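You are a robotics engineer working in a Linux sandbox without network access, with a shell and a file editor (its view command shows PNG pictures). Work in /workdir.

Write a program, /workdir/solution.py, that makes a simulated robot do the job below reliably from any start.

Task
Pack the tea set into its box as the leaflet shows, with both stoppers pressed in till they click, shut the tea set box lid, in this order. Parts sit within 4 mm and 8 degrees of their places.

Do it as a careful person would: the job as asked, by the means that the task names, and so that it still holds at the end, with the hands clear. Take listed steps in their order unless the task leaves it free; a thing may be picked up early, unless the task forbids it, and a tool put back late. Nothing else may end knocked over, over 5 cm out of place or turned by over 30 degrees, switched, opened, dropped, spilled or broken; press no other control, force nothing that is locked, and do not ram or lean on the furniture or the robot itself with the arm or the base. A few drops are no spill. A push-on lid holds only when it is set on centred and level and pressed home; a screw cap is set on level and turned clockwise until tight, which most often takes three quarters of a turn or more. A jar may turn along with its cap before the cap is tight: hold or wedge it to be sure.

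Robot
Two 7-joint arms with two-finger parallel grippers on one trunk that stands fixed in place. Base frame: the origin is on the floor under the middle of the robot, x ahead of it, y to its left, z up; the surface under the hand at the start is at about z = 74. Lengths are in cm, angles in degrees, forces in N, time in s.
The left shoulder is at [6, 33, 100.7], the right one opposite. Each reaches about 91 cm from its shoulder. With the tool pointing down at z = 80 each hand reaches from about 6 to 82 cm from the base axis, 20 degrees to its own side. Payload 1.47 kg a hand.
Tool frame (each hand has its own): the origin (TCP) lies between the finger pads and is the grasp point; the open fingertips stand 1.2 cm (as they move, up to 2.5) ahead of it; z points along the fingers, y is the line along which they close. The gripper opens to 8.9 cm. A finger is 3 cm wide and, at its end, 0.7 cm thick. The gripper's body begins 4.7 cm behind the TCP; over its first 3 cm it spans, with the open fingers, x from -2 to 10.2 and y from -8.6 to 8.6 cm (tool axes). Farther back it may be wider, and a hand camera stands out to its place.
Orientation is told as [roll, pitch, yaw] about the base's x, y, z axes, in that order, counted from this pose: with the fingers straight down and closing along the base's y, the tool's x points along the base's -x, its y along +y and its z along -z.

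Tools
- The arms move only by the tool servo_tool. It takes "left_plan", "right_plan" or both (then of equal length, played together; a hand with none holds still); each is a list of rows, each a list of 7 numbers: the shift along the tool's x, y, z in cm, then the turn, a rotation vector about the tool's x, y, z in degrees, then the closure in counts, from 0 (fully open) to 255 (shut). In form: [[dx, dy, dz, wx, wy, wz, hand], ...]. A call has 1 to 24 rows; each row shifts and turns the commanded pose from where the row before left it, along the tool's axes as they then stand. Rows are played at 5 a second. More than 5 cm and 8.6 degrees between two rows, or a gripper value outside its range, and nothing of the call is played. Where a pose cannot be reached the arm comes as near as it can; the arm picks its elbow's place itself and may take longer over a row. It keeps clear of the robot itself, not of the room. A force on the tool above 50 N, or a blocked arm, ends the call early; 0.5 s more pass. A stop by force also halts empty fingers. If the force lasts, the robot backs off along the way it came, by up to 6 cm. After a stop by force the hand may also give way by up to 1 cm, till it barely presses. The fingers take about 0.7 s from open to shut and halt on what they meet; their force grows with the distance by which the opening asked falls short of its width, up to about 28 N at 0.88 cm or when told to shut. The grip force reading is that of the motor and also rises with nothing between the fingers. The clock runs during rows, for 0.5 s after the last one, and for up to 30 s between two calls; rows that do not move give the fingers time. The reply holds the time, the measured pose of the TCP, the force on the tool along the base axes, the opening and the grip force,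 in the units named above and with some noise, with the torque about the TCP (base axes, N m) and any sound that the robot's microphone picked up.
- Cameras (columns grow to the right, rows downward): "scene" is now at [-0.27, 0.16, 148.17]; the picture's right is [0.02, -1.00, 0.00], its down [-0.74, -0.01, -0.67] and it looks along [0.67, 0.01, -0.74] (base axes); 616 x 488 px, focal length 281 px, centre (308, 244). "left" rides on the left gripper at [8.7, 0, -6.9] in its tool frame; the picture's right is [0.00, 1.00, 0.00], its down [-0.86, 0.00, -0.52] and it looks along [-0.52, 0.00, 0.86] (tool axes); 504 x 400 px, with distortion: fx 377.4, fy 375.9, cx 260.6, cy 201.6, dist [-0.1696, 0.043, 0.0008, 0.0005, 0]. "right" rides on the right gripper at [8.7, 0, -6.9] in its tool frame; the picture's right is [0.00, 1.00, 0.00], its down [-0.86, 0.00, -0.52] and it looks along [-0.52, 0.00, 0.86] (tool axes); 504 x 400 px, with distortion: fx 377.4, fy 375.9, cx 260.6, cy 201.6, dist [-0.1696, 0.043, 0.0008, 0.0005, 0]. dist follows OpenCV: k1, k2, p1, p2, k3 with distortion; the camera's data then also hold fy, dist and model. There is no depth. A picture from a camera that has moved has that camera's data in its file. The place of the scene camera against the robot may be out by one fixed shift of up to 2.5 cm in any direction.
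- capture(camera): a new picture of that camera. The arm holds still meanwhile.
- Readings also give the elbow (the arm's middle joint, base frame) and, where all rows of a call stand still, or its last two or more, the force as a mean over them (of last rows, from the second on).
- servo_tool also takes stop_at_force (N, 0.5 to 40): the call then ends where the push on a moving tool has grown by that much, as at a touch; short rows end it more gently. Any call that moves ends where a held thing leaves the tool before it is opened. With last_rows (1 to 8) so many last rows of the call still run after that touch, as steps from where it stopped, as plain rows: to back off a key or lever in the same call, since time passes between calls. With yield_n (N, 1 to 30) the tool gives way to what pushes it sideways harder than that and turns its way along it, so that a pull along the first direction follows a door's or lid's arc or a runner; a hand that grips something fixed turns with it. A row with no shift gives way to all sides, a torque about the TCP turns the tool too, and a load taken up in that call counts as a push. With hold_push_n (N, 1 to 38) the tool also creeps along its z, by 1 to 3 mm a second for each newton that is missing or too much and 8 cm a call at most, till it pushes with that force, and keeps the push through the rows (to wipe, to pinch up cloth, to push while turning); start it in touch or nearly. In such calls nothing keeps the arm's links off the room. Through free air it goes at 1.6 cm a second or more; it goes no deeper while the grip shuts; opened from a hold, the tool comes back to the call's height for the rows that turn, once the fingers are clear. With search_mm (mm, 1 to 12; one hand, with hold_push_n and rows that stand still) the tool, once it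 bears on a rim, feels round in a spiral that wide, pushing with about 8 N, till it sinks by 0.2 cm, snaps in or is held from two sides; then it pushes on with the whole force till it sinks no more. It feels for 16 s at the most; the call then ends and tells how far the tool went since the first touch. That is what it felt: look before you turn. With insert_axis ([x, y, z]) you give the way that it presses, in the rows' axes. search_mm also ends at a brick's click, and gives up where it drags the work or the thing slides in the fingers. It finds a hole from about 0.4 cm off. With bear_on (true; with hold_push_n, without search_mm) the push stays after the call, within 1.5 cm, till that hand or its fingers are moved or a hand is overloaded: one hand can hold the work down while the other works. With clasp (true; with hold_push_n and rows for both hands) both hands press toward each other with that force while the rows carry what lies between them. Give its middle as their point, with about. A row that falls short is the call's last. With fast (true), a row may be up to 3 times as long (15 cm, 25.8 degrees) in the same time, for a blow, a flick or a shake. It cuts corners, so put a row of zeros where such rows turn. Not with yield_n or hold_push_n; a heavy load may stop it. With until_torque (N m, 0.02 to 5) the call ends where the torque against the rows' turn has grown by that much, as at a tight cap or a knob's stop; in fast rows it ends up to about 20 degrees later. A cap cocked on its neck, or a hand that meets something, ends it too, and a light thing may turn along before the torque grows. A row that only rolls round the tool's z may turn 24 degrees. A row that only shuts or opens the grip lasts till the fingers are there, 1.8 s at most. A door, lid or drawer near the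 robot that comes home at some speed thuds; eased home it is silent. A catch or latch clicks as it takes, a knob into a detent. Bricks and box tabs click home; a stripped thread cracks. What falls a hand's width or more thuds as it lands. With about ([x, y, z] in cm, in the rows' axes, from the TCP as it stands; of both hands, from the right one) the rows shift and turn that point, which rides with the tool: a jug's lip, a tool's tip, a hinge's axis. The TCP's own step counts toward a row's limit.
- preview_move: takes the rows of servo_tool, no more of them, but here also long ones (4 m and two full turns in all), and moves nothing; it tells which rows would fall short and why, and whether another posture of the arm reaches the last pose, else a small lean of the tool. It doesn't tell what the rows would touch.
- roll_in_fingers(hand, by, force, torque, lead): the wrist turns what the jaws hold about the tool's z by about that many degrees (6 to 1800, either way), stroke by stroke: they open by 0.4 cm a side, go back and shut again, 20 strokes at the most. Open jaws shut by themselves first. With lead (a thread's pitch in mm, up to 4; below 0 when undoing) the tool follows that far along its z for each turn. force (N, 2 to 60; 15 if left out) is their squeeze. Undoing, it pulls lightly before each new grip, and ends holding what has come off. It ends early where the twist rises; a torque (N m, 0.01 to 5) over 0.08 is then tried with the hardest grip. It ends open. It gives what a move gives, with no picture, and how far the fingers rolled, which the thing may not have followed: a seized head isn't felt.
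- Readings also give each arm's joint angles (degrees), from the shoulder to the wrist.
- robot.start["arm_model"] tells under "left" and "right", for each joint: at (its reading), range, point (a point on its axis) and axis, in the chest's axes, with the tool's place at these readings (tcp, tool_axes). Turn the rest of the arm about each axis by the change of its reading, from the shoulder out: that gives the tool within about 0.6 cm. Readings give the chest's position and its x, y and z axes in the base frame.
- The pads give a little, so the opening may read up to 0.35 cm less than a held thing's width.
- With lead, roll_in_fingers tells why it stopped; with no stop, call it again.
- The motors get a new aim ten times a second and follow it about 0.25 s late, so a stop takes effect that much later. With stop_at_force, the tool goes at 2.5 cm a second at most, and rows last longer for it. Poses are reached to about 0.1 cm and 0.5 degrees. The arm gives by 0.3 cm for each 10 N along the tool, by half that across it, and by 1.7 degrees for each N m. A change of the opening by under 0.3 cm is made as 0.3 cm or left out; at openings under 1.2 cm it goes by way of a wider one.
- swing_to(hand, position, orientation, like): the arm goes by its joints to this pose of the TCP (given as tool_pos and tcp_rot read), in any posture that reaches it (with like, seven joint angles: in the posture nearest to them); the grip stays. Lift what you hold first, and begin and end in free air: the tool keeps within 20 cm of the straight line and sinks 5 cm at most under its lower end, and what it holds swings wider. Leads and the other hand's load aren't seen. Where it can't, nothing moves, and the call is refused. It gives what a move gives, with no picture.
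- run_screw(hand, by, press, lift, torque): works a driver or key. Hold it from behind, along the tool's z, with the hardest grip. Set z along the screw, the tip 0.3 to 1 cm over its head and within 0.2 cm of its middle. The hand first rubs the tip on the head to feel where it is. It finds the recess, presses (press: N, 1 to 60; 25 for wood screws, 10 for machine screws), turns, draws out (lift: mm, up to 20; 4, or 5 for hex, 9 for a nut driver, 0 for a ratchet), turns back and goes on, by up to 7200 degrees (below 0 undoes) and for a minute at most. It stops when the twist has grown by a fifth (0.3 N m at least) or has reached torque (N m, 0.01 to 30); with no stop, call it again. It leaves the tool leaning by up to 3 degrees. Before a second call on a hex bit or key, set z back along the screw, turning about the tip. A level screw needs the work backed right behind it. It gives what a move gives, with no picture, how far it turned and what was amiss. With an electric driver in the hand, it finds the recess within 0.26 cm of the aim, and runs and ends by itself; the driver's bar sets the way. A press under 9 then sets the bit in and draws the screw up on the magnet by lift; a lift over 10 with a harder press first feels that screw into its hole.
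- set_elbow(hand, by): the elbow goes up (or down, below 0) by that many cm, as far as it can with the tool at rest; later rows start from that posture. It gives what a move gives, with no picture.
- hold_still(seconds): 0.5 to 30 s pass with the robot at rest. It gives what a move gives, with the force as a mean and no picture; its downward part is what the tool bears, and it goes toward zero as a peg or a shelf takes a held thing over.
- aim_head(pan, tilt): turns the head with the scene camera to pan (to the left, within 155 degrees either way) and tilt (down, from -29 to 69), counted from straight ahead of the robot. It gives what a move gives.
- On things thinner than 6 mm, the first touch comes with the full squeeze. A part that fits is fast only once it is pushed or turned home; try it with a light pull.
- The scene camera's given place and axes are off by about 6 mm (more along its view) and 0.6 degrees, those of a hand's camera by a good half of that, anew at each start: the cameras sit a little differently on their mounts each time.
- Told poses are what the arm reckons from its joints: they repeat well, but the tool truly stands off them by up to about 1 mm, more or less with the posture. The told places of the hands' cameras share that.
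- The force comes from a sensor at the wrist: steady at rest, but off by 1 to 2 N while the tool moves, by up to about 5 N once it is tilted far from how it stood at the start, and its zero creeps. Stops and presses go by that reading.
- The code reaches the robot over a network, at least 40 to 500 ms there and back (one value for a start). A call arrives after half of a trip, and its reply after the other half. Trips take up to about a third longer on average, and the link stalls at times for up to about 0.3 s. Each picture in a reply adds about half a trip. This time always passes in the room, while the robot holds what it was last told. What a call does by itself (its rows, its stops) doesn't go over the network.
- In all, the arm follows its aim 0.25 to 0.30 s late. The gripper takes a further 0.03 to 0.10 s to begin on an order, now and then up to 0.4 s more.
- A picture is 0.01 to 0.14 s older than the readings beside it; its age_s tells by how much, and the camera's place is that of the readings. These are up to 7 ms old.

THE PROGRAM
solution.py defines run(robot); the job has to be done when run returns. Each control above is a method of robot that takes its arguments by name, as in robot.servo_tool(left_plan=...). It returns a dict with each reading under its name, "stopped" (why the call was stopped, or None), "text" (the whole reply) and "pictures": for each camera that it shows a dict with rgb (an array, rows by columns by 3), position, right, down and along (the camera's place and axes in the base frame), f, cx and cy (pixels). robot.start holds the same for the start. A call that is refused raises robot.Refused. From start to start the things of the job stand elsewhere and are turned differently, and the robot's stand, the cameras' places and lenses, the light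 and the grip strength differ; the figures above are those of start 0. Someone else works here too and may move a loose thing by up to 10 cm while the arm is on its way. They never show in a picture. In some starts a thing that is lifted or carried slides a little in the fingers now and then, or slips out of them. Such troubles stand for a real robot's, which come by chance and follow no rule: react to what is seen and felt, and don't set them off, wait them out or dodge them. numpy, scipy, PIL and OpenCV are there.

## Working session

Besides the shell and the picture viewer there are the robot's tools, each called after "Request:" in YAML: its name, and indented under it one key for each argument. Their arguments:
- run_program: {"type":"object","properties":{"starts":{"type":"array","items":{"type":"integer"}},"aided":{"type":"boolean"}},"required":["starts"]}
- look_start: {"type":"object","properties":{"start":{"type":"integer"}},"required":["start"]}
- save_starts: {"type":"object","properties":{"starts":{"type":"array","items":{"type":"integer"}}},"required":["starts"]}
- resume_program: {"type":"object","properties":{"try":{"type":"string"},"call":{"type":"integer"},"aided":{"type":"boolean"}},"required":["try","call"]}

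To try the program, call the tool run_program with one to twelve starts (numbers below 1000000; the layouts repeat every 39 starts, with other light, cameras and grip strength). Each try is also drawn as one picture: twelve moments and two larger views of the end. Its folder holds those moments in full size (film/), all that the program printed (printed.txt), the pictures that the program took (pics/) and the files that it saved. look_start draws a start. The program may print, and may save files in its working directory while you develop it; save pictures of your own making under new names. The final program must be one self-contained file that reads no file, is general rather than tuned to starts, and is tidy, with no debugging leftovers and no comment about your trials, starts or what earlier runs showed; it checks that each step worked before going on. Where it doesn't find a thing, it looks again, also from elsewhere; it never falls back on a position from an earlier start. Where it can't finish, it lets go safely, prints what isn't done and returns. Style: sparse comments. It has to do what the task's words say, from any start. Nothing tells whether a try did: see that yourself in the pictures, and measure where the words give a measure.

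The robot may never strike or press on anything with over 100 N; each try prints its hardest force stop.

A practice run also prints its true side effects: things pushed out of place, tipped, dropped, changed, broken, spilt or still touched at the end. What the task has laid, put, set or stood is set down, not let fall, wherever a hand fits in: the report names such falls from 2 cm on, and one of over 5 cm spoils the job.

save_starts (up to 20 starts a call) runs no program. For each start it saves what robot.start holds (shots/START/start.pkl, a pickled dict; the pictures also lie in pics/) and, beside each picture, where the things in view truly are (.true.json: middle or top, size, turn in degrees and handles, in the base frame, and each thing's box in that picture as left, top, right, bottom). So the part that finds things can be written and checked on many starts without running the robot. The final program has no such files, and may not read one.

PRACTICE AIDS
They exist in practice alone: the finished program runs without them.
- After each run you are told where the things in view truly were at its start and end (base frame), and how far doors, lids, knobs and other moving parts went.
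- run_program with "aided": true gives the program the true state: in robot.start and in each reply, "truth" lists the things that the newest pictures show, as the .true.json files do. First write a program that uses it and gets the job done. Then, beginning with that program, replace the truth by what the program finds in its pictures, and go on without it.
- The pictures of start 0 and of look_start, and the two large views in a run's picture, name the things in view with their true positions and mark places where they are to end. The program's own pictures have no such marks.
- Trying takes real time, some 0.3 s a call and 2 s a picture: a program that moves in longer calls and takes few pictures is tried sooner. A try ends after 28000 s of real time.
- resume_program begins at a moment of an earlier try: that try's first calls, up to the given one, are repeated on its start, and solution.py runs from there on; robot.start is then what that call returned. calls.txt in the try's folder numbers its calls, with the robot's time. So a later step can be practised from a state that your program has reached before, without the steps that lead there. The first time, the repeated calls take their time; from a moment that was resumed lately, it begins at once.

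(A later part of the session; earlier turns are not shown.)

```bash
cd /workdir; cat dev/trace.py; cat dev/tr.sh; grep -n "Setback\|lower_lid\|raise_lid\|check_box" runs/045_start53/trace.txt | cut -c1-200 | head -40
```

```text
# ---- development tracing
import pickle, traceback, sys, time
_LOG, _PICS, _TXT = [], [], []
np.set_printoptions(precision=2, suppress=True, linewidth=200)
def _say(*a): _TXT.append(' '.join(str(x) for x in a))
def _elbow(h, out):
    a = copy.copy(next(a for a in _P.arms if a.side == h)); a.reading = out
    return np.round(out[h + '_elbow'] - a.chain.forward(a.chain.solve(a.state[None])[0])[2][0, 3]).astype(int)
class _Robot:
    def __init__(s, r): s.r, s.start, s.Refused, s.n, s.clock, s.truth = r, r.start, r.Refused, 0, 0, []
    def __getattr__(s, name):
        def call(**k):
            out = getattr(s.r, name)(**k); s.n += 1; s.clock = out.get('clock', s.clock)
            who = [f.name for f in traceback.extract_stack()[:-1] if f.name not in ('w', '<module>', 'run', 'work', 'play', 'follow', '_run0') and 'solution' in f.filename][-4:]
            if len(_PICS) >= _LIMIT['pics']: raise _Abort
            if name == 'capture':
                p = dict(out['pictures'][k['camera']]); p['rgb'] = cv2.imencode('.png', p['rgb'])[1]
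                arm = next((a for a in _P.arms if a.side == k['camera']), None); s.truth = out.get('truth', [])
                _PICS.append(dict(n=s.n, who=who, pic=p, side=k['camera'], truth=s.truth, tool=arm and arm.pose, opening=arm and float(arm.read('opening')), eye=arm and arm.eye.copy(), balance=arm and arm.balance.copy(),
                                  box=_P.world.box.copy(), angle=_P.world.angle, load=arm and arm.load and (arm.load.kind.name, arm.load.pose.copy()), parts=[(q.kind.name, q.pose.copy(), q.seat and SEATS.index(q.seat)) for q in _P.world.parts]))
                _say(s.n, 'PIC', len(_PICS) - 1, k['camera'], '>'.join(who))
            else:
                h = k.get('hand') or ('left' if 'left_plan' in k else 'right')
                heard = [l for l in out['text'].splitlines() if l.startswith('heard')]
                _say(s.n, '%.0f' % s.clock, h[0], '>'.join(who), len(k.get(h + '_plan', [])), np.array(out[h + '_tool_pos']), np.array(out[h + '_tcp_rot']), 'F', np.array(out[h + '_wrist_force']), 'o', out[h + '_opening'], out[h + '_grip_force'], 'J', np.round(out[h + '_joint angles']).astype(int), 'M', np.array(out[h + '_moment']), *heard, (out['stopped'] or '')[:90])
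            return out
        return call
def _wrap(name):
    f = globals()[name]
    def w(view, *a, **k):
        r = f(view, *a, **k)
        caller = sys._getframe(1).f_code.co_name
        if caller not in ('fit_part', 'judge', 'find_pockets', 'turn_of', 'any_way_up'):
            T0 = a[1] if name != 'find_pockets' else a[0]; B = k.get('axes', a[5] if len(a) > 5 else None); B = T0 if B is None else B
            _say('   ', caller, getattr(a[0], 'name', 'box'), 'agree %.2f' % r[1], 'd', twist(inverse(B) @ r[0] @ inverse(T0) @ B)[:3], 'rot', B[:3, :3].T @ Rotation.from_matrix(r[0][:3, :3] @ T0[:3, :3].T).as_rotvec(degrees=True))
        return r
    globals()[name] = w
for _n in ('fit', 'fit_part', 'find_pockets'): _wrap(_n)
_judge = judge
def judge(view, guesses):
    o = _judge(view, guesses)
    if sys._getframe(1).f_code.co_name == 'inspect': _say('    judge', [(v.kind.name, round(float(v.score), 2), round(float(v.shown), 2), (v.pose - guesses[0][1])[:2, 3].round(2).tolist()) for v in o])
    return o
_print = print
class _Abort(BaseException): pass
_LIMIT = dict(pics=150, prints=10)
_NP = [0]
def print(*a):
    if sys.exc_info()[0] not in (None, Mishap): _say(traceback.format_exc()); _print('BUG', traceback.format_exc()[-250:])
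    _say('!!', *a); _print('[%d]' % _P.robot.n, *a); _NP[0] += 1
    if _NP[0] == _LIMIT['prints']: _LIMIT['pics'] = 0; raise _Abort
def _true(part):
    tr = _P.robot.truth; box = [t for t in tr if t['name'] == 'tea set box']; key = part.kind.name.split()[-1]
    ts = [t for t in tr if t['name'].endswith(key)]
    if not ts: return None
    t = min(ts, key=lambda t: norm(np.array(t['centre']) - apply(part.pose, (0, 0, part.kind.height / 2))))
    ref = _P.world.seat_pose(part.seat) if part.seat else part.pose
    be = np.r_[np.array(box[0]['centre'][:2]) - _P.world.box[:2, 3], 0] if box else np.zeros(3)
    d = (np.array(t['centre']) - be * bool(part.seat) - apply(ref, (-0.75 * (part.kind is POT), 0, part.kind.height / 2))) @ ref[:3, :3]
    return None if norm(d) > 3 else ('true', d.round(2).tolist(), 'yaw', round(wrap(t['yaw'] - yaw_of(ref), part.kind.period or 1e-9)), 'tilt', t.get('tilt'), 'box', be[:2].round(2).tolist())
def _meth(cls, name, show):
    f = getattr(cls, name)
    def w(self, *a, **k):
        r = f(self, *a, **k); _say('  ##', name, show(self, a, r)); return r
    setattr(cls, name, w)
_meth(Packer, 'calibrate', lambda s, a, r: (a[0].eye, a[0].balance, s.world.box[:3, 3], round(yaw_of(s.world.box), 2)))
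_meth(World, 'note', lambda s, a, r: 'missing ' + ','.join(k.name for k in s.missing().elements()) + ' | extra ' + ','.join(k.name for k in (Counter(p.kind for p in s.parts) - Counter(q.kind for q in SEATS)).elements()))
_meth(Packer, 'reach_for', lambda s, a, r: (a[0].kind.name, a[0].at, round(yaw_of(a[0].pose)), r.arm.side, r.take, r.put, r.short, _true(a[0])))
_meth(Packer, 'feel_down', lambda s, a, r: (r, round(a[0].state[2] - a[1][2], 2)))
_meth(Packer, 'check_box', lambda s, a, r: (s.world.angle, s.world.box[:2, 3], yaw_of(s.world.box)))
_meth(Packer, 'seek', lambda s, a, r: (a[1].kind.name, a[1].at, [(t['name'], t['centre'], t.get('tilt')) for t in s.robot.truth if t.get('tilt', 0) > 3 or norm(np.array(t['centre'][:2]) - a[1].at[:2]) < 6]))
_any = any_way_up
def any_way_up(views, kind, point, level):
    T, m = _any(views, kind, point, level); _say('  ## any_way_up', kind.name, level, 'match %.2f lean %.0f dir %.0f' % (m, lean_of(T), bearing(T[:3, 2])), apply(T, UP * kind.height / 2)); return T, m
_meth(Packer, 'sits_well', lambda s, a, r: (a[1].kind.name, bool(r), twist(inverse(s.world.seat_pose(a[1].seat)) @ a[1].pose), _true(a[1])))
_Packer = Packer
def Packer(robot):
    global _P
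    _P = _Packer(robot); return _P
_run0 = run
def run(robot):
    t0 = time.process_time()
    try: _run0(_Robot(robot))
    except _Abort: _print('aborted')
    except Exception: _print(traceback.format_exc()[-350:]); _say(traceback.format_exc())
    finally:
        open('trace.txt', 'w').write('\n'.join(_TXT)); pickle.dump(_PICS, open('pics.pkl', 'wb'))
        np.savez_compressed('map.npz', seen=_P.world.seen, bare=_P.world.bare, clutter=_P.world.clutter)
        _print('calls', _P.robot.n, 'pics', len(_PICS), 'cpu %.0f' % (time.process_time() - t0))
_fl = follow_lid
def follow_lid(view, box, angle):
    r = _fl(view, box, angle); _say('  ## follow_lid', angle, r, box[:2, 3], round(yaw_of(box), 1)); return r
_rec = _Packer.recover
def _recover(self, arm):
    try: return _rec(self, arm)
    except Exception as e:
        _say('!! in recover', traceback.format_exc()[-600:]); _print('in recover:', repr(e)[:100]); raise
_Packer.recover = _recover
#!/bin/sh
# tr.sh RUN FROM TO [width]
awk -v a=$2 -v b=$3 '{ if ($1 ~ /^[0-9]+$/) n=$1; if (n>=a && n<=b) print }' /workdir/runs/$1/trace.txt | sed -E 's/ J \[[^]]*\]//; s/ M \[[^]]*\]//; s/  +/ /g; s/np.float64//g; s/array//g; s/\[ /[/g; s/ \]/]/g; s/stopped in row/STOP row/; s/[a-z_]+>([a-z_]+>[a-z_]+>[a-z_]+)/\1/' | cut -c1-${4:-190}
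177:!! Setback: the black caddy does not go into its place
244:155 254 r lower_lid>take_lid>align>line 3 [ 75.21  13.91 102.96] [   0.3   63.9 -179.8] F [ 0.1  0.1 -0.2] o 4.76 0.1 J [ 41  51  -1  56 -68  38  83] M [ 0.01 -0.05  0.  ] 
245:156 256 r lid_lowered>lower_lid>take_lid>line 7 [ 77.4   13.91 101.81] [   0.3   63.9 -179.7] F [ 0.3  0.  -0.4] o 4.76 0.1 J [ 39  57   0  46 -65  39  79] M [ 0.02 -0.06  0.01] 
246:157 258 r lid_lowered>lower_lid>take_lid>grip 1 [ 77.41  13.9  101.83] [   0.4   63.9 -179.7] F [-0.3 -0.6  0.1] o 3.2 17.1 J [ 39  57   0  46 -65  39  79] M [-0.02 -0.1  -0.26] 
247:158 259 r lid_lowered>lower_lid>swing_lid>lead_lid 3 [ 74.36  13.89 102.68] [   0.2   64.  -179.9] F [1.2 0.5 1.1] o 3.2 16.5 J [ 42  49  -2  59 -69  38  86] M [ 0.04 -0.13  0.18] 
248:159 260 r lid_lowered>lower_lid>swing_lid>lead_lid 3 [ 71.24  13.88 103.07] [  0.1  64.1 179.9] F [0.5 0.2 0.1] o 3.2 16.6 J [ 44  42  -3  68 -72  38  91] M [ 0.1  -0.15  0.2 ] 
249:160 261 r lid_lowered>lower_lid>swing_lid>lead_lid 3 [ 68.1   13.91 103.04] [  0.1  64.1 179.9] F [0.2 0.1 0.2] o 3.2 16.7 J [ 47  37  -4  77 -74  39  96] M [ 0.07 -0.02  0.13] 
250:161 262 r lid_lowered>lower_lid>swing_lid>lead_lid 3 [ 64.97  13.89 102.6 ] [  0.1  64.1 179.9] F [ 0.5  1.2 -0.5] o 3.2 16.4 J [ 50  32  -5  84 -77  40 100] M [-0.07 -0.1  -0.24] 
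251:162 264 r lid_lowered>lower_lid>swing_lid>lead_lid 3 [ 61.99  13.92 101.77] [  0.   64.1 179.8] F [ 0.2  0.1 -0.4] o 3.2 16.6 J [ 52  29  -5  90 -79  42 105] M [ 0.04 -0.1   0.08] 
252:163 265 r lid_lowered>lower_lid>swing_lid>lead_lid 3 [ 59.17  13.92 100.55] [   0.4   61.2 -179.9] F [ 0.4 -0.2 -0.5] o 3.2 17.1 J [ 54  26  -4  94 -77  43 104] M [ 0.1  -0.09 -0.02] 
253:164 266 r lid_lowered>lower_lid>swing_lid>lead_lid 3 [56.47 13.93 98.92] [ -0.4  60.2 179.4] F [ 0.9  0.3 -1.1] o 3.2 17.1 J [ 55  24  -3  98 -78  44 108] M [ 0.05 -0.08 -0.06] 
254:165 268 r lid_lowered>lower_lid>swing_lid>lead_lid 3 [54.04 13.92 96.88] [ -0.5  60.2 179.3] F [ 0.6  0.  -1. ] o 3.2 16.2 J [ 57  24  -3 102 -80  45 113] M [ 0.14 -0.09  0.11] 
255:166 269 r lid_lowered>lower_lid>swing_lid>lead_lid 3 [51.92 13.94 94.63] [ -0.6  60.2 179.3] F [-0.5 -0.7  0.1] o 3.2 16.7 J [ 59  24  -2 106 -82  46 118] M [ 0.06 -0.03 -0.05] 
256:167 270 r lid_lowered>lower_lid>swing_lid>lead_lid 3 [50.13 13.93 92.1 ] [ -0.3  60.  179.6] F [ 2.   1.3 -1.8] o 3.2 17.7 J [ 60  24  -2 108 -84  47 122] M [ 0.24 -0.07 -0.01] 
257:168 271 r lid_lowered>lower_lid>swing_lid>lead_lid 3 [48.65 13.97 89.28] [  0.2  59.9 179.9] F [-0.1 -1.  -0.7] o 3.2 16.9 J [ 61  26  -2 109 -86  48 126] M [ 0.07 -0.01  0.14] 
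258:169 272 r lid_lowered>lower_lid>swing_lid>lead_lid 2 [48.09 13.97 87.88] [  0.2  60.1 179.9] F [ 2.2  2.2 -1.5] o 3.2 17.3 J [ 62  28  -1 110 -87  49 128] M [ 0.1  -0.11  0.05] 
265:!! Setback: the pot is not where it was seen
268:176 285 r bring_lid_to>raise_lid>swing_lid>lead_lid 3 [49.4  13.95 90.83] [   0.6   59.8 -179.6] F [-1.1 -1.4 -0.9] o 3.2 16.7 J [ 60  25  -1 108 -85  48 123] M [-0.07 -0.02  0.09] 
269:177 286 r bring_lid_to>raise_lid>swing_lid>lead_lid 3 [51.09 13.94 93.58] [   0.1   60.2 -180. ] F [-1.6  0.1  0.3] o 3.2 17.1 J [ 59  24  -2 107 -84  47 119] M [-0.19 -0.01  0.12] 
270:178 287 r bring_lid_to>raise_lid>swing_lid>lead_lid 3 [53.12 13.9  96.03] [ -0.3  60.2 179.7] F [-1.3  0.2  0.3] o 3.2 17.1 J [ 57  23  -2 104 -82  46 115] M [-0.07  0.01 -0.05] 
271:179 289 r bring_lid_to>raise_lid>swing_lid>lead_lid 3 [55.47 13.9  98.17] [ -0.2  60.2 179.7] F [ 0.1  0.6 -0.6] o 3.2 16.3 J [ 55  24  -2 100 -79  45 110] M [ 0.04 -0.08  0.  ] 
272:180 290 r bring_lid_to>raise_lid>swing_lid>lead_lid 3 [ 58.12  13.92 100.01] [ -0.2  60.2 179.7] F [-0.8 -0.4  0.4] o 3.2 17.1 J [ 53  25  -2  96 -77  43 105] M [-0.1   0.   -0.08] 
273:181 291 r bring_lid_to>raise_lid>swing_lid>lead_lid 3 [ 60.91  13.88 101.41] [ -0.6  63.3 179.3] F [-0.6 -0.2  0.6] o 3.2 16.8 J [ 52  28  -4  91 -80  42 105] M [-0.06  0.    0.03] 
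274:182 292 r bring_lid_to>raise_lid>swing_lid>lead_lid 3 [ 63.9   13.92 102.39] [ -0.4  64.1 179.4] F [-0.1  0.8  0.6] o 3.2 17.0 J [ 50  31  -4  86 -78  41 102] M [-0.08 -0.05  0.09] 
275:183 294 r bring_lid_to>raise_lid>swing_lid>lead_lid 3 [ 67.08  13.9  103.  ] [ -0.2  64.  179.5] F [-0.8  1.7 -0.2] o 3.2 17.0 J [ 47  35  -4  79 -76  40  97] M [-0.11 -0.02 -0.13] 
276:184 295 r bring_lid_to>raise_lid>swing_lid>lead_lid 3 [ 70.33  13.91 103.14] [ -0.3  64.1 179.5] F [0.  0.8 0. ] o 3.2 16.8 J [ 45  41  -3  71 -73  38  93] M [ 0.03 -0.04  0.08] 
277:185 296 r bring_lid_to>raise_lid>swing_lid>lead_lid 3 [ 73.49  13.94 103.08] [ -0.9  64.2 179. ] F [-1.1 -1.2  2.5] o 3.2 17.5 J [ 42  47  -2  62 -70  38  88] M [0.   0.02 0.01] 
278:186 297 r bring_lid_to>raise_lid>swing_lid>lead_lid 3 [ 76.69  14.02 102.63] [ -1.8  64.3 178.6] F [-0.4  0.   4.2] o 3.2 17.3 J [ 40  55  -1  50 -66  38  81] M [0.19 0.02 0.14] 
279:187 299 r raise_lid>swing_lid>let_lid_go>grip 1 [ 76.66  14.03 102.61] [ -1.8  64.3 178.6] F [ 0.3 -0.1 -0.3] o 4.76 0.2 J [ 40  54  -1  50 -66  38  82] M [ 0.02 -0.05  0.04] 
280:188 300 r raise_lid>swing_lid>let_lid_go>line 5 [ 73.07  13.95 104.39] [   0.    64.4 -179.9] F [ 0.   0.  -0.4] o 4.76 0.0 J [ 43  45  -2  62 -69  38  86] M [ 0.02 -0.08  0.02] 
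355:244 392 r lower_lid>take_lid>align>line 3 [ 75.19  13.97 102.95] [   0.2   63.9 -179.7] F [ 0.2  0.2 -0.1] o 4.79 0.0 J [ 41  51  -1  56 -68  38  83] M [ 0.01 -0.03  0.  ] 
356:245 394 r lid_lowered>lower_lid>take_lid>line 7 [ 77.44  13.88 101.84] [   0.2   63.9 -179.7] F [ 0.2 -0.2 -0.1] o 4.79 0.1 J [ 39  57   0  46 -65  38  79] M [ 0.03 -0.03  0.05] 
357:246 395 r lid_lowered>lower_lid>take_lid>grip 1 [ 77.54  13.9  101.86] [   0.2   63.9 -179.7] F [ 0.3 -0.1 -0.2] o 2.58 0.1 J [ 39  58   0  46 -65  38  79] M [ 0.03 -0.04  0.03] 
360:!! Setback: the fingers missed the lid
361:249 400 r check_box>park>go>swing 0 [ 54.99 -12.   113.6 ] [  0.3  25.4 178.2] F [ 0.2 -0.2 -0.1] o 4.79 0.1 J [ 28  -6   0 104 -15  60  35] M [0.04 0.03 0.03] 
362:250 403 r check_box>park>go>swing 0 [ 27.96 -47.97 111.99] [  0.2  10.1 170. ] F [ 0.3  0.  -0.1] o 4.79 0.1 J [-37 -48  -1 133   4  86 -27] M [0.01 0.05 0.01] 
363:251 PIC 61 scene attempt>bring_lid_to>check_box>look_from_head
364:  ## check_box (108, array([59.87, 14.9 ]), -88.81990450841917)
387:269 438 r lower_lid>take_lid>align>line 3 [ 75.1   15.22 102.67] [   0.8   63.8 -178. ] F [-0.2 -0.2 -7.4] o 4.9 0.1 J [ 41  53  -1  53 -66  38  81] M [-0.13 -0.03  0.07] 
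388:270 439 r lid_lowered>lower_lid>take_lid>align 1 [ 75.09  15.25 102.67] [   0.8   63.9 -178.1] F [ 0.3 -0.2 -7.2] o 4.9 0.1 J [ 41  53  -1  53 -66  38  81] M [-0.13 -0.02  0.07] 
```

```bash
cd /workdir; cat dev/mock.py; cat dev/stubs.py; cat src/d_scene.py
```

```text
# kinematic stand-in for the robot, with perfect sight: runs the job's logic on the 39 layouts
from load import *
import sol_all as S
from data import parts,STARTS,survey
import pickle,sys,time,traceback,collections
from multiprocessing import Pool
cv2.setNumThreads(1)
NAME={'pet':'tea pet','rest':'lid rest'};K={k.name:k for k in KINDS}
class Robot:
    class Refused(Exception): pass
    def __init__(s,n):
        s.start=pickle.load(open(f'/workdir/shots/{n}/start.pkl','rb'));s.r={k:v for k,v in s.start.items() if k!='pictures'};s.calls=s.pics=0;s.n=n
        box,P=parts(n);s.box=frame([*box['centre'][:2],74],box['yaw'])
        s.parts=[[K[NAME.get(k,k)],frame([*t['centre'][:2],74],t['yaw'] if K[NAME.get(k,k)].period else 0)] for k,t in P]
        for k in (Counter(q.kind for q in SEATS)-Counter(q[0] for q in s.parts)).elements():
            free=[c for c in grid(np.arange(36,60,2),np.arange(-44,44,2),[74]) if all(norm(c-q[1][:3,3])>9 for q in s.parts) and (np.abs(apply(inverse(s.box),c))[:2]>[24,17]).any()]
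            s.parts.append([k,frame(min(free,key=lambda c:norm(c-s.box[:3,3])))])
        s.held={};s.log=[]
    def put(s,h,T,q=None):
        a=s.arms[h];s.r=dict(s.r,stopped=None,text='heard: snap');s.calls+=1
        s.r[h+'_tool_pos']=T[:3,3];s.r[h+'_tcp_rot']=Rotation.from_matrix(T[:3,:3]@DOWN).as_euler('xyz',degrees=True);a.reading=s.r
        if q is None:
            q,ok=a.chain.solve(a.state[None]);q=np.degrees(q[0])
            if not ok[0]: s.log.append('unreached %s'%a.state.round())
        s.r[h+'_joint angles']=q
        if h in s.held: s.held[h][0][1]=T@s.held[h][1]
        return s.r
    def swing_to(s,hand,position,orientation,like):
        T=frame(position);T[:3,:3]=Rotation.from_euler('xyz',orientation,degrees=True).as_matrix()@DOWN;return s.put(hand,T,like)
    def servo_tool(s,left_plan=None,right_plan=None,**k):
        h='left' if left_plan else 'right';T=s.arms[h].pose
        for row in left_plan or right_plan: T=T@frame(row[:3],row[3:6])
        o=8.88*(1-row[6]/255);was=s.r[h+'_opening'];s.r=dict(s.r)
        if h in s.held and o>was: s.held.pop(h)
        if h not in s.held and o<was:
            q=min(s.parts,key=lambda q:norm(apply(q[1],(0,0,q[0].contact))-apply(T,(0,0,1.5))))
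            if norm(apply(q[1],(0,0,q[0].contact))-apply(T,(0,0,1.5)))<2.5 and o<q[0].width: s.held[h]=(q,inverse(T)@q[1])
            elif h in s.lid(): o=max(o,s.lid()[h])
        s.r[h+'_opening']=s.held[h][0][0].width if h in s.held else o
        return s.put(h,T)
    def lid(s): return {h:3.2 if abs(apply(inverse(s.box),a.pose[:3,3])[0])<3 else 0.4 for h,a in s.arms.items() if abs(abs(wrap(a.state[3]-yaw_of(s.box)))-90)<3 and not a.load and a.opening<3 and a.state[2]>77}
    def capture(s,camera):
        s.pics+=1;T=s.arms[camera].pose@CAMERA;p=dict(s.start['pictures'][camera],position=T[:3,3],right=T[:3,0],down=T[:3,1],along=T[:3,2]);return dict(pictures={camera:p})
def prepare(p):
    R=p.robot;w=p.world;n=R.n;R.arms={a.side:a for a in p.arms}
    for a in p.arms[::-1]: a.swing(a.posture_at(a.home));a.wide_view=a.look()
    v=View(R.start['pictures']['scene'] if n not in STARTS else [o for o in survey(n)[0] if o[1]=='scene'][0][3]);B,_,_=find_box(v)
    w.box=R.box;v.pose[:2,3]+=w.box[:2,3]-B[:2,3];w.furnish(v)
    if n not in STARTS and not -50<w.leaflet[1,3]-w.box[1,3]<-32:
        f=S.find_leaflet;S.find_leaflet=lambda *a:frame((w.front+58,w.box[1,3]-43,74),-90);w.furnish(v);S.find_leaflet=f
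    w.R=R;w.bare[:]=True;S.WORLD=w
def note(w,view):
    w.seen+=w.in_view(view,w.cells)
    for k,T in w.R.parts:
        if abs(T[2,3]-74)<.7 and w.in_view(view,T[None,:3,3])[0] and all(norm(q.at-T[:3,3])>2 for q in w.parts): w.parts.append(Part(k,frame([*T[:2,3],74],yaw_of(T)),trust=1))
Packer.prepare=prepare;World.note=note
exec(open('/workdir/dev/stubs.py').read())
def one(n):
    R=Robot(n);t0=time.process_time();S.print=lambda *a:R.log.append('!%d '%R.calls+' '.join(map(str,a)))
    if 'Packer0' not in globals():
        globals()['Packer0']=1
        for nm,tag in(('stage','S'),('take_lid','L')):
            def mk(f,tag):
                def g(p,*a,**k): p.robot.log.append(tag+(':'+a[0].kind.name if tag=='S' else a[0].arm.side[0]+'%d'%a[0].angles[-1]));return f(p,*a,**k)
                return g
            setattr(Packer,nm,mk(getattr(Packer,nm),tag))
    S.print=lambda *a:(R.log.append("!%d "%R.calls+" ".join(map(str,a))),sum(l[0]=="!" for l in R.log)>3 and 1/0)
    try: S.run(R)
    except Exception: R.log.append(traceback.format_exc()[-300:] if "ZeroDiv" not in traceback.format_exc() else "ABORT")
    w=S.WORLD;left=[q.kind.name for q in SEATS if not any(k is q.kind and norm((T-w.seat_pose(q))[:3,3])<1 for k,T in R.parts)]
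    log=[k+('x%d'%c if c>1 else '') for k,c in collections.Counter(R.log).items()]
    return '%d calls %d pics %d cpu %.0f lid %d %s %s'%(n,R.calls,R.pics,time.process_time()-t0,w.angle,'LEFT %s'%left if left else '',' | '.join(log)[:700])
if __name__=='__main__':
    with Pool(2) as pool:
        for r in pool.imap(one,list(map(int,sys.argv[1:])) or range(39)): print(r,flush=True)
Packer.check_box=Packer.inspect=lambda *a:None
Packer.sight_load=lambda p,arm,j:(p.look(arm),Part(arm.load.kind,arm.pose@arm.load.pose))
Packer.refit_box=lambda *a:True
Packer.sits_well=lambda p,v,part:True
import os
if os.environ.get('DUMP'):
    _route=Planner.route
    def route(pl,arm,goal):
        try: return _route(pl,arm,goal)
        except Mishap:
            pickle.dump((pl,arm,goal),open('/tmp/fail%d.pkl'%arm.robot.n,'wb'));raise KeyError('route')
    Planner.route=route
Packer.feel_down=lambda p,arm,goal,m:arm.line(goal)
Packer.press_home=lambda p,arm,goal:arm.line(goal) or True
_towing=Planner.towing
def towing(pl,part,arms):
    r=_towing(pl,part,arms);pl.world.last_tow=r;return r
Planner.towing=towing
_forget=World.forget
def forget(w,part,r):
    if sys._getframe(1).f_code.co_name=='tow':
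        arm,st=w.last_tow;R=arm.robot;q=next(q for q in R.parts if q[0] is SCOOP);R.held.clear()
        tip=apply(tool_frame(st[[1,-1]]),[(-1.5,0,tip_ahead(0)-1)])[:,0];l=apply(inverse(part.pose),tip);e=np.sign(l[0,0]);far=np.sign(l[0,1])
        if abs(l[0,1])<1.5: q[1]=part.pose@frame((0,-2.3*np.sign(l[0,1]-l[1,1]),0));R.log.append('stroke '+arm.side[0])
        else: a=-far*e*5*(len(st)-2);q[1]=part.pose@frame((-5*e,0,0),a)@frame((5*e,0,0));R.log.append('hook %s %d'%(arm.side[0],a))
    return _forget(w,part,r)
World.forget=forget
S.follow_lid=lambda v,b,a:a


# ---------------------------------------------------------------- the scene from the head

def box_solids(box, angle):
    """What of the box blocks the view."""
    lid, length, wall = lid_frame(box, angle), 2 * HALF_Y, LID_WALL
    across, deep = (-HALF_X, HALF_X), (0, LID_DEPTH)
    return [cuboid(box, across, (-HALF_Y, HALF_Y), (0, FOAM - 0.7)),
            cuboid(lid, across, (0, length), (LID_DEPTH - wall, LID_DEPTH)),
            cuboid(lid, across, (0, wall), deep), cuboid(lid, across, (length - wall, length), deep),
            cuboid(lid, (-HALF_X, wall - HALF_X), (0, length), deep),
            cuboid(lid, (HALF_X - wall, HALF_X), (0, length), deep)]


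def box_corners(box, angle):
    return (apply(box, grid((-HALF_X, HALF_X), (-HALF_Y, HALF_Y), (0, RIM))),
            apply(lid_frame(box, angle), grid((-HALF_X, HALF_X), (0, 2 * HALF_Y), (0, LID_DEPTH))))


def box_coloured(view):
    tone = view.tone
    return ((tone[..., 0] < -0.45) | (tone[..., 1] > 0.5)) & (tone[..., 2] > 3.4)


def box_drawn(view, box, angle):
    drawn = np.zeros(view.covered.shape, np.uint8)
    for corners in box_corners(box, angle):
        view.paint(corners, drawn)
    return drawn > 0


def find_box(view, near=None):
    """The box's pose and lid's angle that best cover the picture's red and yellow, and how well they do."""
    labels, count = ndimage.label(ndimage.binary_opening(ndimage.binary_fill_holes(box_coloured(view)), iterations=2))
    if near is None:
        yellow, red = (np.bincount(labels[where], minlength=count + 2)[1:]
                       for where in (view.tone[..., 1] > 0.6, view.tone[..., 0] < -0.6))
        mask = labels == np.minimum(10 * yellow, red).argmax() + 1
    else:
        pieces = np.isin(labels, labels[box_drawn(view, near, 0) & (labels > 0)])
        mask = ndimage.binary_fill_holes(ndimage.binary_closing(pieces, iterations=16))
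    if not mask.any():
        return frame(), LID_OPEN, 0.0

    def mismatch(x, angle):
        drawn = box_drawn(view, frame((x[0], x[1], TABLE), x[2]), angle)
        return -np.count_nonzero(mask & drawn) / np.count_nonzero(mask | drawn)

    def settle(seed, angle):
        options = dict(initial_simplex=seed + np.diag([4, 4, 12, 0])[:, :3], xatol=0.1, fatol=0.002)
        result = minimize(mismatch, seed, angle, method='Nelder-Mead', options=options)
        return frame((*result.x[:2], TABLE), result.x[2]), angle, -result.fun

    if near is None:
        x, y, _ = view.point_at(np.argwhere(mask).mean(0)[::-1], TABLE + 8)[0]
        fits = [settle((x + 7 * sin(a), y - 7 * cos(a), a), LID_OPEN) for a in range(0, 360, 30)]
    else:
        fits = [settle((*near[:2, 3], yaw_of(near)), angle) for angle in (0, LID_OPEN)]
    return max(fits, key=lambda found: found[2])


def find_table(view, box):
    """Where the table ends toward the robot and on the left."""
    def darkening(points, columns):
        light = np.median(view.sample(view.project(points), outside=0)[:, 2].reshape(-1, columns), 1)
        return ((light[:-4] - light[4:]) * (light[4:] > 0)).argmax() + 2

    xs, ys = np.arange(box[0, 3] - 10, 12, -0.5), np.arange(box[1, 3] + 22, box[1, 3] + 65, 0.5)
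    front = xs[darkening(grid(xs, np.linspace(-40, 35, 40), [TABLE]), 40)]
    return front, ys[darkening(grid(ys, front + np.linspace(2, 25, 20), [TABLE])[:, [1, 0, 2]], 20)]


def find_leaflet(view, box, back):
    """The leaflet that stands along the table's back: with its y toward the wall."""
    edges = outline(LEAFLET, 2)
    best = np.array([back - 13, box[1, 3], -90])
    for steps in ((np.arange(-5, 4.1), np.arange(-62, 63), (-3, 0, 3)), [np.arange(-1.5, 1.6, 0.5)] * 3):
        options = best + grid(*steps)
        poses = np.array([frame((x, y, TABLE), a) for x, y, a in options])
        pixels, normals = on_screen(view, edges, poses)
        inside, outside = view.sample(pixels - 1.5 * normals), view.sample(pixels + 1.5 * normals)
        step = np.clip(inside[..., 2] - outside[..., 2], -0.05, 0.2) * (norm(inside[..., :2]) < 0.15)
        step[(norm(inside[..., :2]) > 0.4) | (norm(outside[..., :2]) > 0.4)] = 0.03
        best = options[np.nan_to_num(step).mean(1).argmax()]
    return frame((*best[:2], TABLE), best[2])
```

```bash
cd /workdir; grep -n "feel_down\|Setback" runs/045_start53/trace.txt | sed -n 1,30p | cut -c1-220 | sed -E 's/ J \[[^]]*\]//; s/  +/ /g'
```

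```text
103:67 128 r pack>put>feel_down>line 13 [66.11 0.24 79.92] [ 0.1 0. -89.9] F [-0.1 0. -0.8] o 5.47 25.8 M [-0.01 -0.03 0.01] 
104: ## feel_down (None, np.float64(0.01))
132:86 154 l pack>put>feel_down>line 13 [66.1 27.6 81.48] [ 0. 12.3 164.7] F [-0.1 0.1 -0.9] o 5.47 25.9 M [ 0. -0.01 0.01] stopped in row 9 (left hand): the force on the tool cha
133:87 155 l pack>put>feel_down>line 2 [66.14 27.62 81.27] [ 0. 12.3 164.8] F [-0.5 0.2 -0.8] o 5.47 25.3 M [-0.01 -0.03 0.01] 
134: ## feel_down (array([0.38, 0.92, 0. ]), np.float64(0.92))
142:91 161 l pack>put>feel_down>line 13 [66.18 27.67 81.59] [ 0.1 13.4 165.3] F [-0.9 0. -0.7] o 5.47 25.6 M [ 0. -0.03 0.02] stopped in row 10 (left hand): the force on the tool ch
143:92 162 l pack>put>feel_down>line 2 [66.22 27.67 81.59] [ 0.1 13.3 165.3] F [-4.4 0.4 3.5] o 5.47 25.5 M [-0.01 0.05 0.01] 
144: ## feel_down (array([-0.97, 0.23, 0. ]), np.float64(1.2))
152:96 167 l pack>put>feel_down>line 13 [66.08 27.75 81.57] [ 0. 13.8 164.7] F [-0.9 -0.9 -0.8] o 5.47 25.3 M [0. 0.05 0.02] stopped in row 10 (left hand): the force on the tool chang
153:97 168 l pack>put>feel_down>line 2 [66.11 27.71 81.55] [ -0.1 14. 164.7] F [-1.8 -2. 2.7] o 5.47 25.7 M [0.06 0.02 0.03] 
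154: ## feel_down (array([-0.03, -1. , 0. ]), np.float64(1.15))
162:101 174 l pack>put>feel_down>line 13 [66.14 27.68 81.55] [ -0.3 14.3 165.2] F [-0.9 -0.1 -0.9] o 5.47 25.4 M [ 0.03 -0.01 0.02] stopped in row 10 (left hand): the force on the tool c
163:102 174 l pack>put>feel_down>line 2 [66.15 27.7 81.56] [ 0.2 14.5 165.4] F [-3.1 0.2 2.3] o 5.47 25.1 M [ 0.05 -0.03 0.03] 
164: ## feel_down (array([-0.99, -0.13, 0. ]), np.float64(1.16))
172:106 180 l pack>put>feel_down>line 13 [66.01 27.68 81.43] [ 0.2 14.4 164.9] F [-0.1 0.2 -1.1] o 5.47 25.6 M [-0.02 -0.02 0. ] stopped in row 11 (left hand): the force on the tool c
173:107 181 l pack>put>feel_down>line 2 [66.01 27.63 81.23] [ 0.2 14.4 164.9] F [-0.1 0. -1. ] o 5.47 26.1 M [ 0. -0.01 0.02] 
174: ## feel_down (array([ 0.35, -0.94, 0. ]), np.float64(0.81))
177:!! Setback: the black caddy does not go into its place
203:128 211 l pack>put>feel_down>line 13 [66.13 27.76 80.26] [ 0. 12.2 -120.6] F [-0.1 -0.1 -0.6] o 5.47 27.1 M [0.02 0. 0.01] 
204: ## feel_down (None, np.float64(0.01))
231:146 240 r pack>put>feel_down>line 13 [66.01 7.43 81.63] [ 0.1 -12.7 89.6] F [-0.2 -0.1 -0.6] o 5.24 25.9 M [ 0. -0.03 0. ] 
232: ## feel_down (None, np.float64(-0.06))
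265:!! Setback: the pot is not where it was seen
360:!! Setback: the fingers missed the lid
394:!! Setback: the fingers missed the lid
463:!! Setback: the right hand did not arrive: stopped (right hand): the force on the tool passed its limit at 56 N (the readings are from after the stop); the commanded pose is now the measured one
465:!! Setback: the right hand did not arrive: stopped (right hand): the force on the tool passed its limit at 70 N (the readings are from after the stop); the commanded pose is now the measured one
467:!! Setback: the right hand did not arrive: stopped (right hand): the force on the tool passed its limit at 62 N (the readings are from after the stop); the commanded pose is now the measured one
469:!! Setback: the right hand did not arrive: stopped (right hand): the force on the tool passed its limit at 57 N (the readings are from after the stop); the commanded pose is now the measured one
471:!! Setback: the right hand did not arrive: stopped (right hand): the force on the tool passed its limit at 74 N (the readings are from after the stop); the commanded pose is now the measured one
```

```bash
cd /workdir/dev; cat > c21.py <<'EOF'
from ed import *
# A: white balance only from table that is really in view
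sub(G,"""        tints = np.vstack([view.sample(view.project(around[view.shows(around)]))[:, :2] for view in views])
        arm.balance = np.nanmedian(tints, 0)
        for view in views:
            view.tone[..., :2] -= arm.balance
""","""        for view in views:
            view.solids = world.solids()
        tints = np.vstack([view.sample(view.project(around[view.shows(around)]))[:, :2] for view in views])
        cast = np.median(np.r_[tints[norm(tints) < 0.22], [(0, 0)]], 0)
        arm.balance = arm.balance + cast
        for view in views:
            view.tone[..., :2] -= cast
""")
# C
sub(G,"""        if arm.line(goal, 0.25, stop_at_force=3.5):
            arm.line(shifted(arm.state, -0.25 * UP))
        force, torque = arm.wrench(mouth) - free
        if arm.state[2] < goal[2] + 0.2 and force[2] < 1 + 0.7 * norm(force[:2]):
            return None
""","""        for _ in range(3):
            if arm.line(goal, 0.25, stop_at_force=3.5):
                arm.line(shifted(arm.state, -0.25 * UP))
            force, torque = arm.wrench(mouth) - free
            if arm.state[2] < goal[2] + 0.2 and force[2] < 1 + 0.7 * norm(force[:2]):
                return None
            if norm(force) > 1.2:
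                break
""")
# B1
sub(E,"        self.seen += self.in_view(view, self.cells)\n","        self.seen = np.where(self.in_view(view, self.cells), np.maximum(self.seen, 0) + 1, self.seen)\n")
sub(E,"[:, :2]) < radius] = 0","[:, :2]) < radius] = -1")
sub(E,"        self.seen = np.zeros(len(self.cells))\n","        self.seen = np.zeros(len(self.cells))       # how often each cell was seen, -1 where a part has gone\n")
sub(E,"    def in_box(self, point):","""    def under_lid(self, part):
        \"\"\"Whether the part stands so close behind the hinge that the open lid would rest on it.\"\"\"
        return any(abs(x) < HALF_X + r and 0 < y - HALF_Y < r + 3.8 + z / 3 and z > 2
                   for top, r in part.columns() for x, y, z in [apply(inverse(self.box), top)])

    def in_box(self, point):""")
cut(G,"    @contextmanager\n    def lid_lowered","    def seat_for","")
cut(G,"    def clear_behind_lid","    def bring_lid_to",'''    def blocked(self, wanted):
        """This part, and those that the open lid keeps from being taken or would rest on."""
        planner, world = self.planner, self.world
        with planner.supposing(LID_OPEN, {}):
            return [part for part in world.loose() if part is wanted or (part.sure and self.seat_for(part) and (
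                world.under_lid(part) or planner.taking_cost(part, self.arms) == np.inf))]

    def fetch_blocked(self, wanted=None):
        """While one hand holds the lid down, the other brings out what stands behind it."""
        tried = []
        for _ in range(len(self.blocked(wanted)) + 3):
            if parts := [part for part in self.blocked(wanted) if part not in tried]:
                tried.append(min(parts, key=lambda part: self.planner.taking_cost(part, self.free_arms())))
                self.attempt(self.stage, tried[-1], self.seat_for(tried[-1]))
                self.survey(lambda: not self.world.missing(), 0)

    def clear_behind_lid(self, wanted):
        planner, blocked, options = self.planner, self.blocked(wanted), []
        for moves, angle, holds in planner.lowerings():
            with planner.supposing(angle, holds):
                arms = self.free_arms()
                if (planner.staging(wanted, arms, self.seat_for(wanted)) is not None
                        or planner.towing(wanted, arms) or planner.righting(wanted, arms)):
                    effort = sum(min(planner.taking_cost(part, arms), 5) for part in blocked)
                    options.append((effort + sum(move.cost + 2 for move in moves), moves))
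        if options:
            self.lower_lid(min(options, key=lambda option: option[0])[1])
            self.fetch_blocked(wanted)
            self.raise_lid()
        return bool(options)

''')
sub(G,"""        if not self.survey(known) and not self.survey(known, 2):""","""        if not any(self.survey(known, passes) for passes in range(3)):""")
sub(G,"""                    with self.lid_lowered(moves):
                        self.survey(known, 2)
""","""                    self.lower_lid(moves)
                    self.survey(known, 2)
                    self.fetch_blocked()
                    self.raise_lid()
""")
# wary
sub(B,"""        try:
            self.reading = self.robot.swing_to(
                hand=self.side, position=T[:3, 3].tolist(), like=np.degrees(joints).tolist(),
                orientation=Rotation.from_matrix(T[:3, :3] @ DOWN).as_euler('xyz', degrees=True).tolist())
        except self.robot.Refused:
            return self.follow(np.r_[self.chain.sweep(self.posture, posture)[1][1:], [T]])
        self.aimed = self.pose if self.reading['stopped'] else T
        return self.reading['stopped']
""","""        if not self.bumped:
            with suppress(self.robot.Refused):
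                self.reading = self.robot.swing_to(
                    hand=self.side, position=T[:3, 3].tolist(), like=np.degrees(joints).tolist(),
                    orientation=Rotation.from_matrix(T[:3, :3] @ DOWN).as_euler('xyz', degrees=True).tolist())
                self.bumped = self.reading['stopped']
                self.aimed = self.pose if self.bumped else T
                return self.bumped
        self.bumped = self.follow(np.r_[self.chain.sweep(self.posture, posture)[1][1:], [T]], stop_at_force=12)
        return self.bumped
""")
sub(B,'"""Move by the joints, or in rows along the same path. Gives the reason if the move was stopped."""','"""Move by the joints or, after a bump, gently in rows. Gives the reason if the move was stopped."""')
sub(B,"        self.sounds = ''\n","        self.sounds, self.bumped = '', None\n")
EOF
./py c21.py; grep -h "did not arrive" ../runs/*/trace.txt | cut -c1-150 | sed -E 's/[0-9]+ N/X N/' | sort | uniq -c
cat > tlid6.py <<'EOF'
from pics import *
import os
def scores(view, box, angles):
    pixels, normals = on_screen(view, LID_EDGES, np.array([lid_frame(box, a) for a in angles]))
    shown = view.sample(pixels, view.covered, 1) < 0.5
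    return (crispness(view, pixels, normals, 1.5, 0.25) * shown).sum(1) / np.maximum(shown.sum(1), 20), shown.sum(1)
for run in sorted(glob.glob('/workdir/runs/04[0-5]*')+glob.glob('/workdir/runs/02[79]*')):
    if not os.path.exists(run+'/pics.pkl'): continue
    for i,p in enumerate(pics(os.path.basename(run))):
        if ('take_lid' in p['who']) and p['angle']==108:
            v=mkview(p);A=np.arange(78,112.1,0.25);s,n=scores(v,p['box'],A)
            pk=[k for k in range(len(A)) if s[k]==s[max(0,k-8):k+9].max() and s[k]>0.5]
            print(os.path.basename(run),i,p['side'],'o%.1f'%p['opening'],[(float(A[k]),round(float(s[k]),2),int(n[k])) for k in pk])
EOF
./py tlid6.py
```

```text
      2     raise Mishap(f'the {arm.side} hand did not arrive: {stopped}')
      1 !! Setback: the left hand did not arrive: stopped (left hand): the held thing left the tool; the commanded pose is now the measured one
      1 !! Setback: the left hand did not arrive: stopped (right hand): the held thing left the tool; the commanded pose is now the measured one
      6 !! Setback: the right hand did not arrive: stopped (right hand): the force on the tool passed its limit at X N (the readings are from after the stop)
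      6 !! the right hand did not arrive: None; looking again
      1 <run_path>.Mishap: the left hand did not arrive: stopped (left hand): the force on the tool passed its limit at X N (the readings are from after the 
      1 <run_path>.Mishap: the left hand did not arrive: stopped (left hand): the held thing left the tool; the commanded pose is now the measured one
027_start47 42 right o4.8 [(90.0, 0.6, 25), (95.75, 0.66, 55), (107.5, 1.0, 79)]
027_start47 77 right o4.8 [(85.75, 0.54, 22), (90.0, 0.63, 27), (95.75, 0.68, 57), (107.75, 1.0, 83)]
027_start51 35 right o4.9 [(86.25, 0.52, 24), (90.75, 0.56, 37), (94.75, 0.63, 52), (106.5, 0.99, 78)]
027_start51 38 left o4.8 [(85.5, 0.51, 24), (90.0, 0.68, 27), (96.5, 0.77, 63), (108.25, 0.96, 86)]
027_start51 62 right o4.8 [(87.0, 0.55, 24), (91.25, 0.56, 37), (96.5, 0.65, 58), (108.25, 0.95, 84)]
027_start51 102 left o4.8 [(85.5, 0.52, 24), (89.75, 0.57, 26), (96.25, 0.74, 61), (108.0, 0.94, 85)]
027_start51 135 right o4.8 [(88.25, 0.51, 24), (93.0, 0.51, 48), (96.0, 0.68, 58), (107.5, 0.98, 84)]
027_start53 25 right o4.8 [(95.5, 0.73, 46), (107.25, 1.0, 81), (107.5, 1.0, 81)]
027_start53 29 right o4.8 [(104.5, 0.67, 75)]
027_start53 31 right o4.8 [(106.75, 0.65, 80)]
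027_start53 33 right o4.8 [(106.5, 0.67, 80)]
027_start53 35 right o4.8 [(106.25, 0.67, 78)]
027_start53 37 right o4.8 [(105.0, 0.67, 76)]
027_start53 39 right o4.8 [(106.25, 0.67, 79)]
027_start53 41 right o4.8 [(105.0, 0.66, 75)]
027_start64 69 right o4.9 [(86.0, 0.53, 23), (90.0, 0.58, 25), (96.25, 0.63, 58), (108.25, 0.95, 84)]
027_start64 73 left o4.8 [(86.5, 0.55, 24), (90.5, 0.5, 35), (96.0, 0.71, 58), (107.75, 0.99, 85)]
027_start64 103 right o4.8 [(85.75, 0.55, 23), (90.0, 0.64, 25), (95.5, 0.74, 52), (107.5, 1.0, 82)]
027_start64 106 left o4.8 [(86.25, 0.56, 25), (95.5, 0.71, 52), (107.25, 1.0, 80)]
027_start64 136 right o4.8 [(85.5, 0.51, 22), (89.75, 0.63, 26), (95.5, 0.7, 56), (107.75, 0.99, 84)]
027_start64 139 left o4.8 [(86.5, 0.54, 24), (95.75, 0.75, 56), (107.75, 0.98, 85)]
027_start72 50 right o4.8 [(89.0, 0.66, 25), (96.0, 0.8, 55), (108.25, 0.95, 84)]
027_start72 52 left o4.9 [(87.5, 0.51, 23), (91.5, 0.51, 38), (96.0, 0.7, 58), (108.0, 0.99, 82)]
027_start72 89 right o4.8 [(86.25, 0.53, 23), (90.25, 0.52, 36), (95.5, 0.71, 51), (107.75, 0.97, 81)]
029_start44 82 left o4.8 [(91.0, 0.58, 45), (108.0, 0.89, 80)]
029_start48 68 right o4.8 [(95.0, 0.75, 42), (107.0, 0.99, 82)]
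029_start48 74 left o4.8 [(78.0, 0.55, 19), (96.5, 0.7, 65), (107.75, 0.99, 76)]
029_start49 78 right o4.8 [(95.75, 0.68, 60), (107.75, 1.0, 84)]
029_start50 32 left o4.8 [(87.25, 0.56, 22), (91.5, 0.55, 37), (96.25, 0.63, 57), (108.25, 0.98, 82)]
029_start50 42 left o4.8 [(95.75, 0.87, 45), (107.75, 1.0, 80)]
029_start50 62 right o4.8 [(96.5, 0.72, 59), (108.5, 0.9, 86)]
029_start50 64 left o4.8 [(89.0, 0.5, 25), (93.0, 0.53, 46), (96.5, 0.62, 61), (108.5, 0.99, 83)]
029_start50 96 right o4.8 [(88.75, 0.61, 27), (96.0, 0.8, 57), (108.0, 0.99, 86)]
029_start50 102 left o4.9 [(87.5, 0.52, 23), (91.25, 0.56, 36), (95.75, 0.66, 56), (107.75, 1.0, 82)]
029_start53 28 right o4.8 [(94.75, 0.8, 44), (107.5, 1.0, 81)]
029_start64 48 left o4.8 [(88.25, 0.54, 26), (95.75, 0.69, 59), (107.5, 1.0, 84)]
029_start64 51 left o4.8 [(88.25, 0.51, 24), (95.75, 0.64, 60), (107.75, 0.98, 84)]
029_start69 38 right o4.8 [(96.25, 0.63, 64), (108.0, 0.99, 87)]
029_start69 43 left o4.8 [(87.75, 0.52, 24), (91.75, 0.56, 39), (95.75, 0.66, 57), (107.5, 1.0, 82)]
029_start69 68 right o4.8 [(96.25, 0.6, 67), (108.0, 0.97, 88)]
029_start69 89 left o4.9 [(88.0, 0.54, 25), (92.25, 0.54, 39), (96.0, 0.65, 57), (107.75, 0.99, 82)]
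029_start69 125 right o4.8 [(96.0, 0.65, 63), (107.75, 0.99, 87)]
029_start69 134 left o4.8 [(88.0, 0.53, 24), (92.0, 0.52, 38), (95.75, 0.65, 56), (107.5, 0.96, 82)]
040_start48 20 left o4.8 [(88.5, 0.6, 26), (92.75, 0.52, 44), (95.75, 0.65, 58), (107.5, 0.99, 81)]
040_start48 23 left o4.8 [(96.0, 0.69, 63), (107.5, 0.98, 80)]
040_start48 39 right o4.8 [(89.0, 0.63, 27), (96.25, 0.81, 59), (108.25, 0.97, 88)]
040_start48 44 left o4.9 [(90.0, 0.52, 37), (96.0, 0.64, 61), (107.75, 0.98, 80)]
040_start48 57 right o4.9 [(89.0, 0.67, 27), (96.0, 0.81, 59), (108.25, 0.97, 88)]
040_start48 59 left o4.9 [(96.0, 0.63, 61), (107.5, 1.0, 80)]
040_start48 67 right o4.8 [(89.0, 0.64, 27), (96.0, 0.8, 60), (108.25, 0.97, 88)]
040_start48 68 left o4.8 [(96.0, 0.64, 62), (108.0, 0.99, 82)]
040_start48 102 right o4.8 [(88.75, 0.64, 29), (96.0, 0.79, 58), (108.0, 0.99, 87)]
040_start48 105 left o4.9 [(96.25, 0.63, 62), (107.75, 0.99, 81)]
040_start48 120 right o4.8 [(89.0, 0.67, 29), (96.25, 0.78, 59), (108.25, 0.97, 88)]
040_start48 121 left o4.8 [(96.0, 0.64, 62), (107.5, 0.99, 81)]
040_start48 130 right o4.8 [(89.0, 0.61, 29), (96.25, 0.8, 60), (108.25, 0.97, 88)]
040_start48 131 left o4.8 [(96.0, 0.63, 63), (107.75, 1.0, 81)]
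040_start48 142 left o4.9 [(96.25, 0.64, 62), (108.0, 0.98, 81)]
040_start48 143 left o4.8 [(96.0, 0.67, 63), (108.0, 1.0, 81)]
041_start48 2 left o4.8 [(96.0, 0.69, 63), (107.5, 0.98, 80)]
041_start48 7 left o4.8 [(96.0, 0.7, 63), (107.75, 0.99, 81)]
041_start48 11 left o4.8 [(96.25, 0.66, 62), (107.5, 0.97, 81)]
041_start48 15 left o4.8 [(96.25, 0.68, 63), (108.0, 0.98, 81)]
041_start48 19 left o4.8 [(92.5, 0.61, 62), (107.5, 0.93, 79)]
042_start48 2 left o4.8 [(96.25, 0.67, 63), (107.5, 0.98, 80)]
042_start48 11 left o4.8 [(96.75, 0.68, 63), (108.25, 0.99, 81)]
042_start48 20 left o4.8 [(96.25, 0.69, 63), (108.25, 0.97, 81)]
042_start48 29 left o4.8 [(96.5, 0.68, 64), (107.75, 1.0, 81)]
042_start48 38 left o4.8 [(96.25, 0.7, 62), (108.0, 1.0, 81)]
042_start48 47 left o4.8 [(96.5, 0.67, 64), (107.75, 1.0, 81)]
042_start48 56 left o4.8 [(96.75, 0.67, 64), (108.25, 1.0, 81)]
043_start42 16 right o2.1 [(107.5, 1.0, 24)]
043_start42 22 right o2.0 [(96.25, 0.51, 17), (109.0, 0.93, 27)]
043_start42 26 left o2.0 [(110.0, 0.89, 26)]
043_start54 20 left o2.1 []
043_start54 22 left o2.0 []
043_start65 17 left o2.1 [(107.75, 0.97, 23)]
043_start65 19 right o2.0 [(96.0, 0.61, 14), (107.5, 0.96, 25), (107.75, 0.96, 25)]
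044_start42 30 right o2.1 [(90.5, 0.55, 11), (90.75, 0.55, 11), (95.75, 0.66, 23), (107.5, 0.99, 35)]
044_start42 36 right o2.0 [(91.0, 0.55, 11), (96.5, 0.65, 23), (108.5, 0.96, 35)]
044_start42 40 left o2.1 [(95.25, 0.53, 12), (97.5, 0.53, 15), (109.25, 0.94, 24)]
044_start54 25 left o2.1 []
044_start54 29 left o2.0 []
044_start65 17 left o2.1 [(96.0, 0.55, 15), (108.0, 0.98, 23)]
044_start65 24 right o2.0 [(96.0, 0.6, 14), (108.25, 1.0, 25)]
044_start65 29 left o2.0 [(96.5, 0.5, 13), (108.25, 1.0, 22)]
045_start42 70 right o2.0 [(90.5, 0.55, 11), (90.75, 0.55, 11), (95.75, 0.75, 22), (107.5, 0.98, 35)]
045_start50 53 left o4.8 [(87.5, 0.5, 23), (91.25, 0.55, 37), (96.25, 0.68, 57), (108.0, 1.0, 82)]
045_start50 63 left o2.1 [(108.0, 0.95, 21)]
045_start50 107 left o4.8 [(87.5, 0.57, 23), (91.25, 0.58, 36), (96.0, 0.69, 55), (107.75, 0.99, 82)]
045_start50 114 left o2.1 [(107.75, 0.89, 20)]
045_start53 39 right o4.8 [(94.5, 0.93, 42), (107.25, 1.0, 81), (107.5, 1.0, 81)]
045_start53 60 right o4.8 [(88.5, 1.0, 22)]
045_start53 67 right o4.9 []
045_start54 72 left o4.9 [(96.5, 0.66, 76), (108.0, 0.9, 72)]
045_start54 73 left o2.1 []
045_start54 79 left o2.0 []
045_start54 106 left o2.0 []
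045_start64 47 left o4.8 [(87.5, 0.51, 24), (95.5, 0.67, 58), (107.25, 0.99, 84)]
045_start64 52 left o4.8 [(95.5, 0.65, 57), (107.25, 0.99, 83)]
045_start64 55 left o4.8 [(87.5, 0.51, 24), (95.75, 0.65, 59), (107.5, 0.99, 84)]
045_start64 82 right o4.8 [(88.75, 0.51, 26), (96.0, 0.65, 62), (107.75, 0.99, 82)]
045_start65 68 left o2.0 [(96.0, 0.64, 15), (108.0, 1.0, 23)]
045_start69 79 right o4.8 [(95.75, 0.67, 61), (107.5, 0.98, 87)]
045_start76 70 right o2.0 [(96.0, 0.74, 21), (107.75, 0.99, 33)]
```

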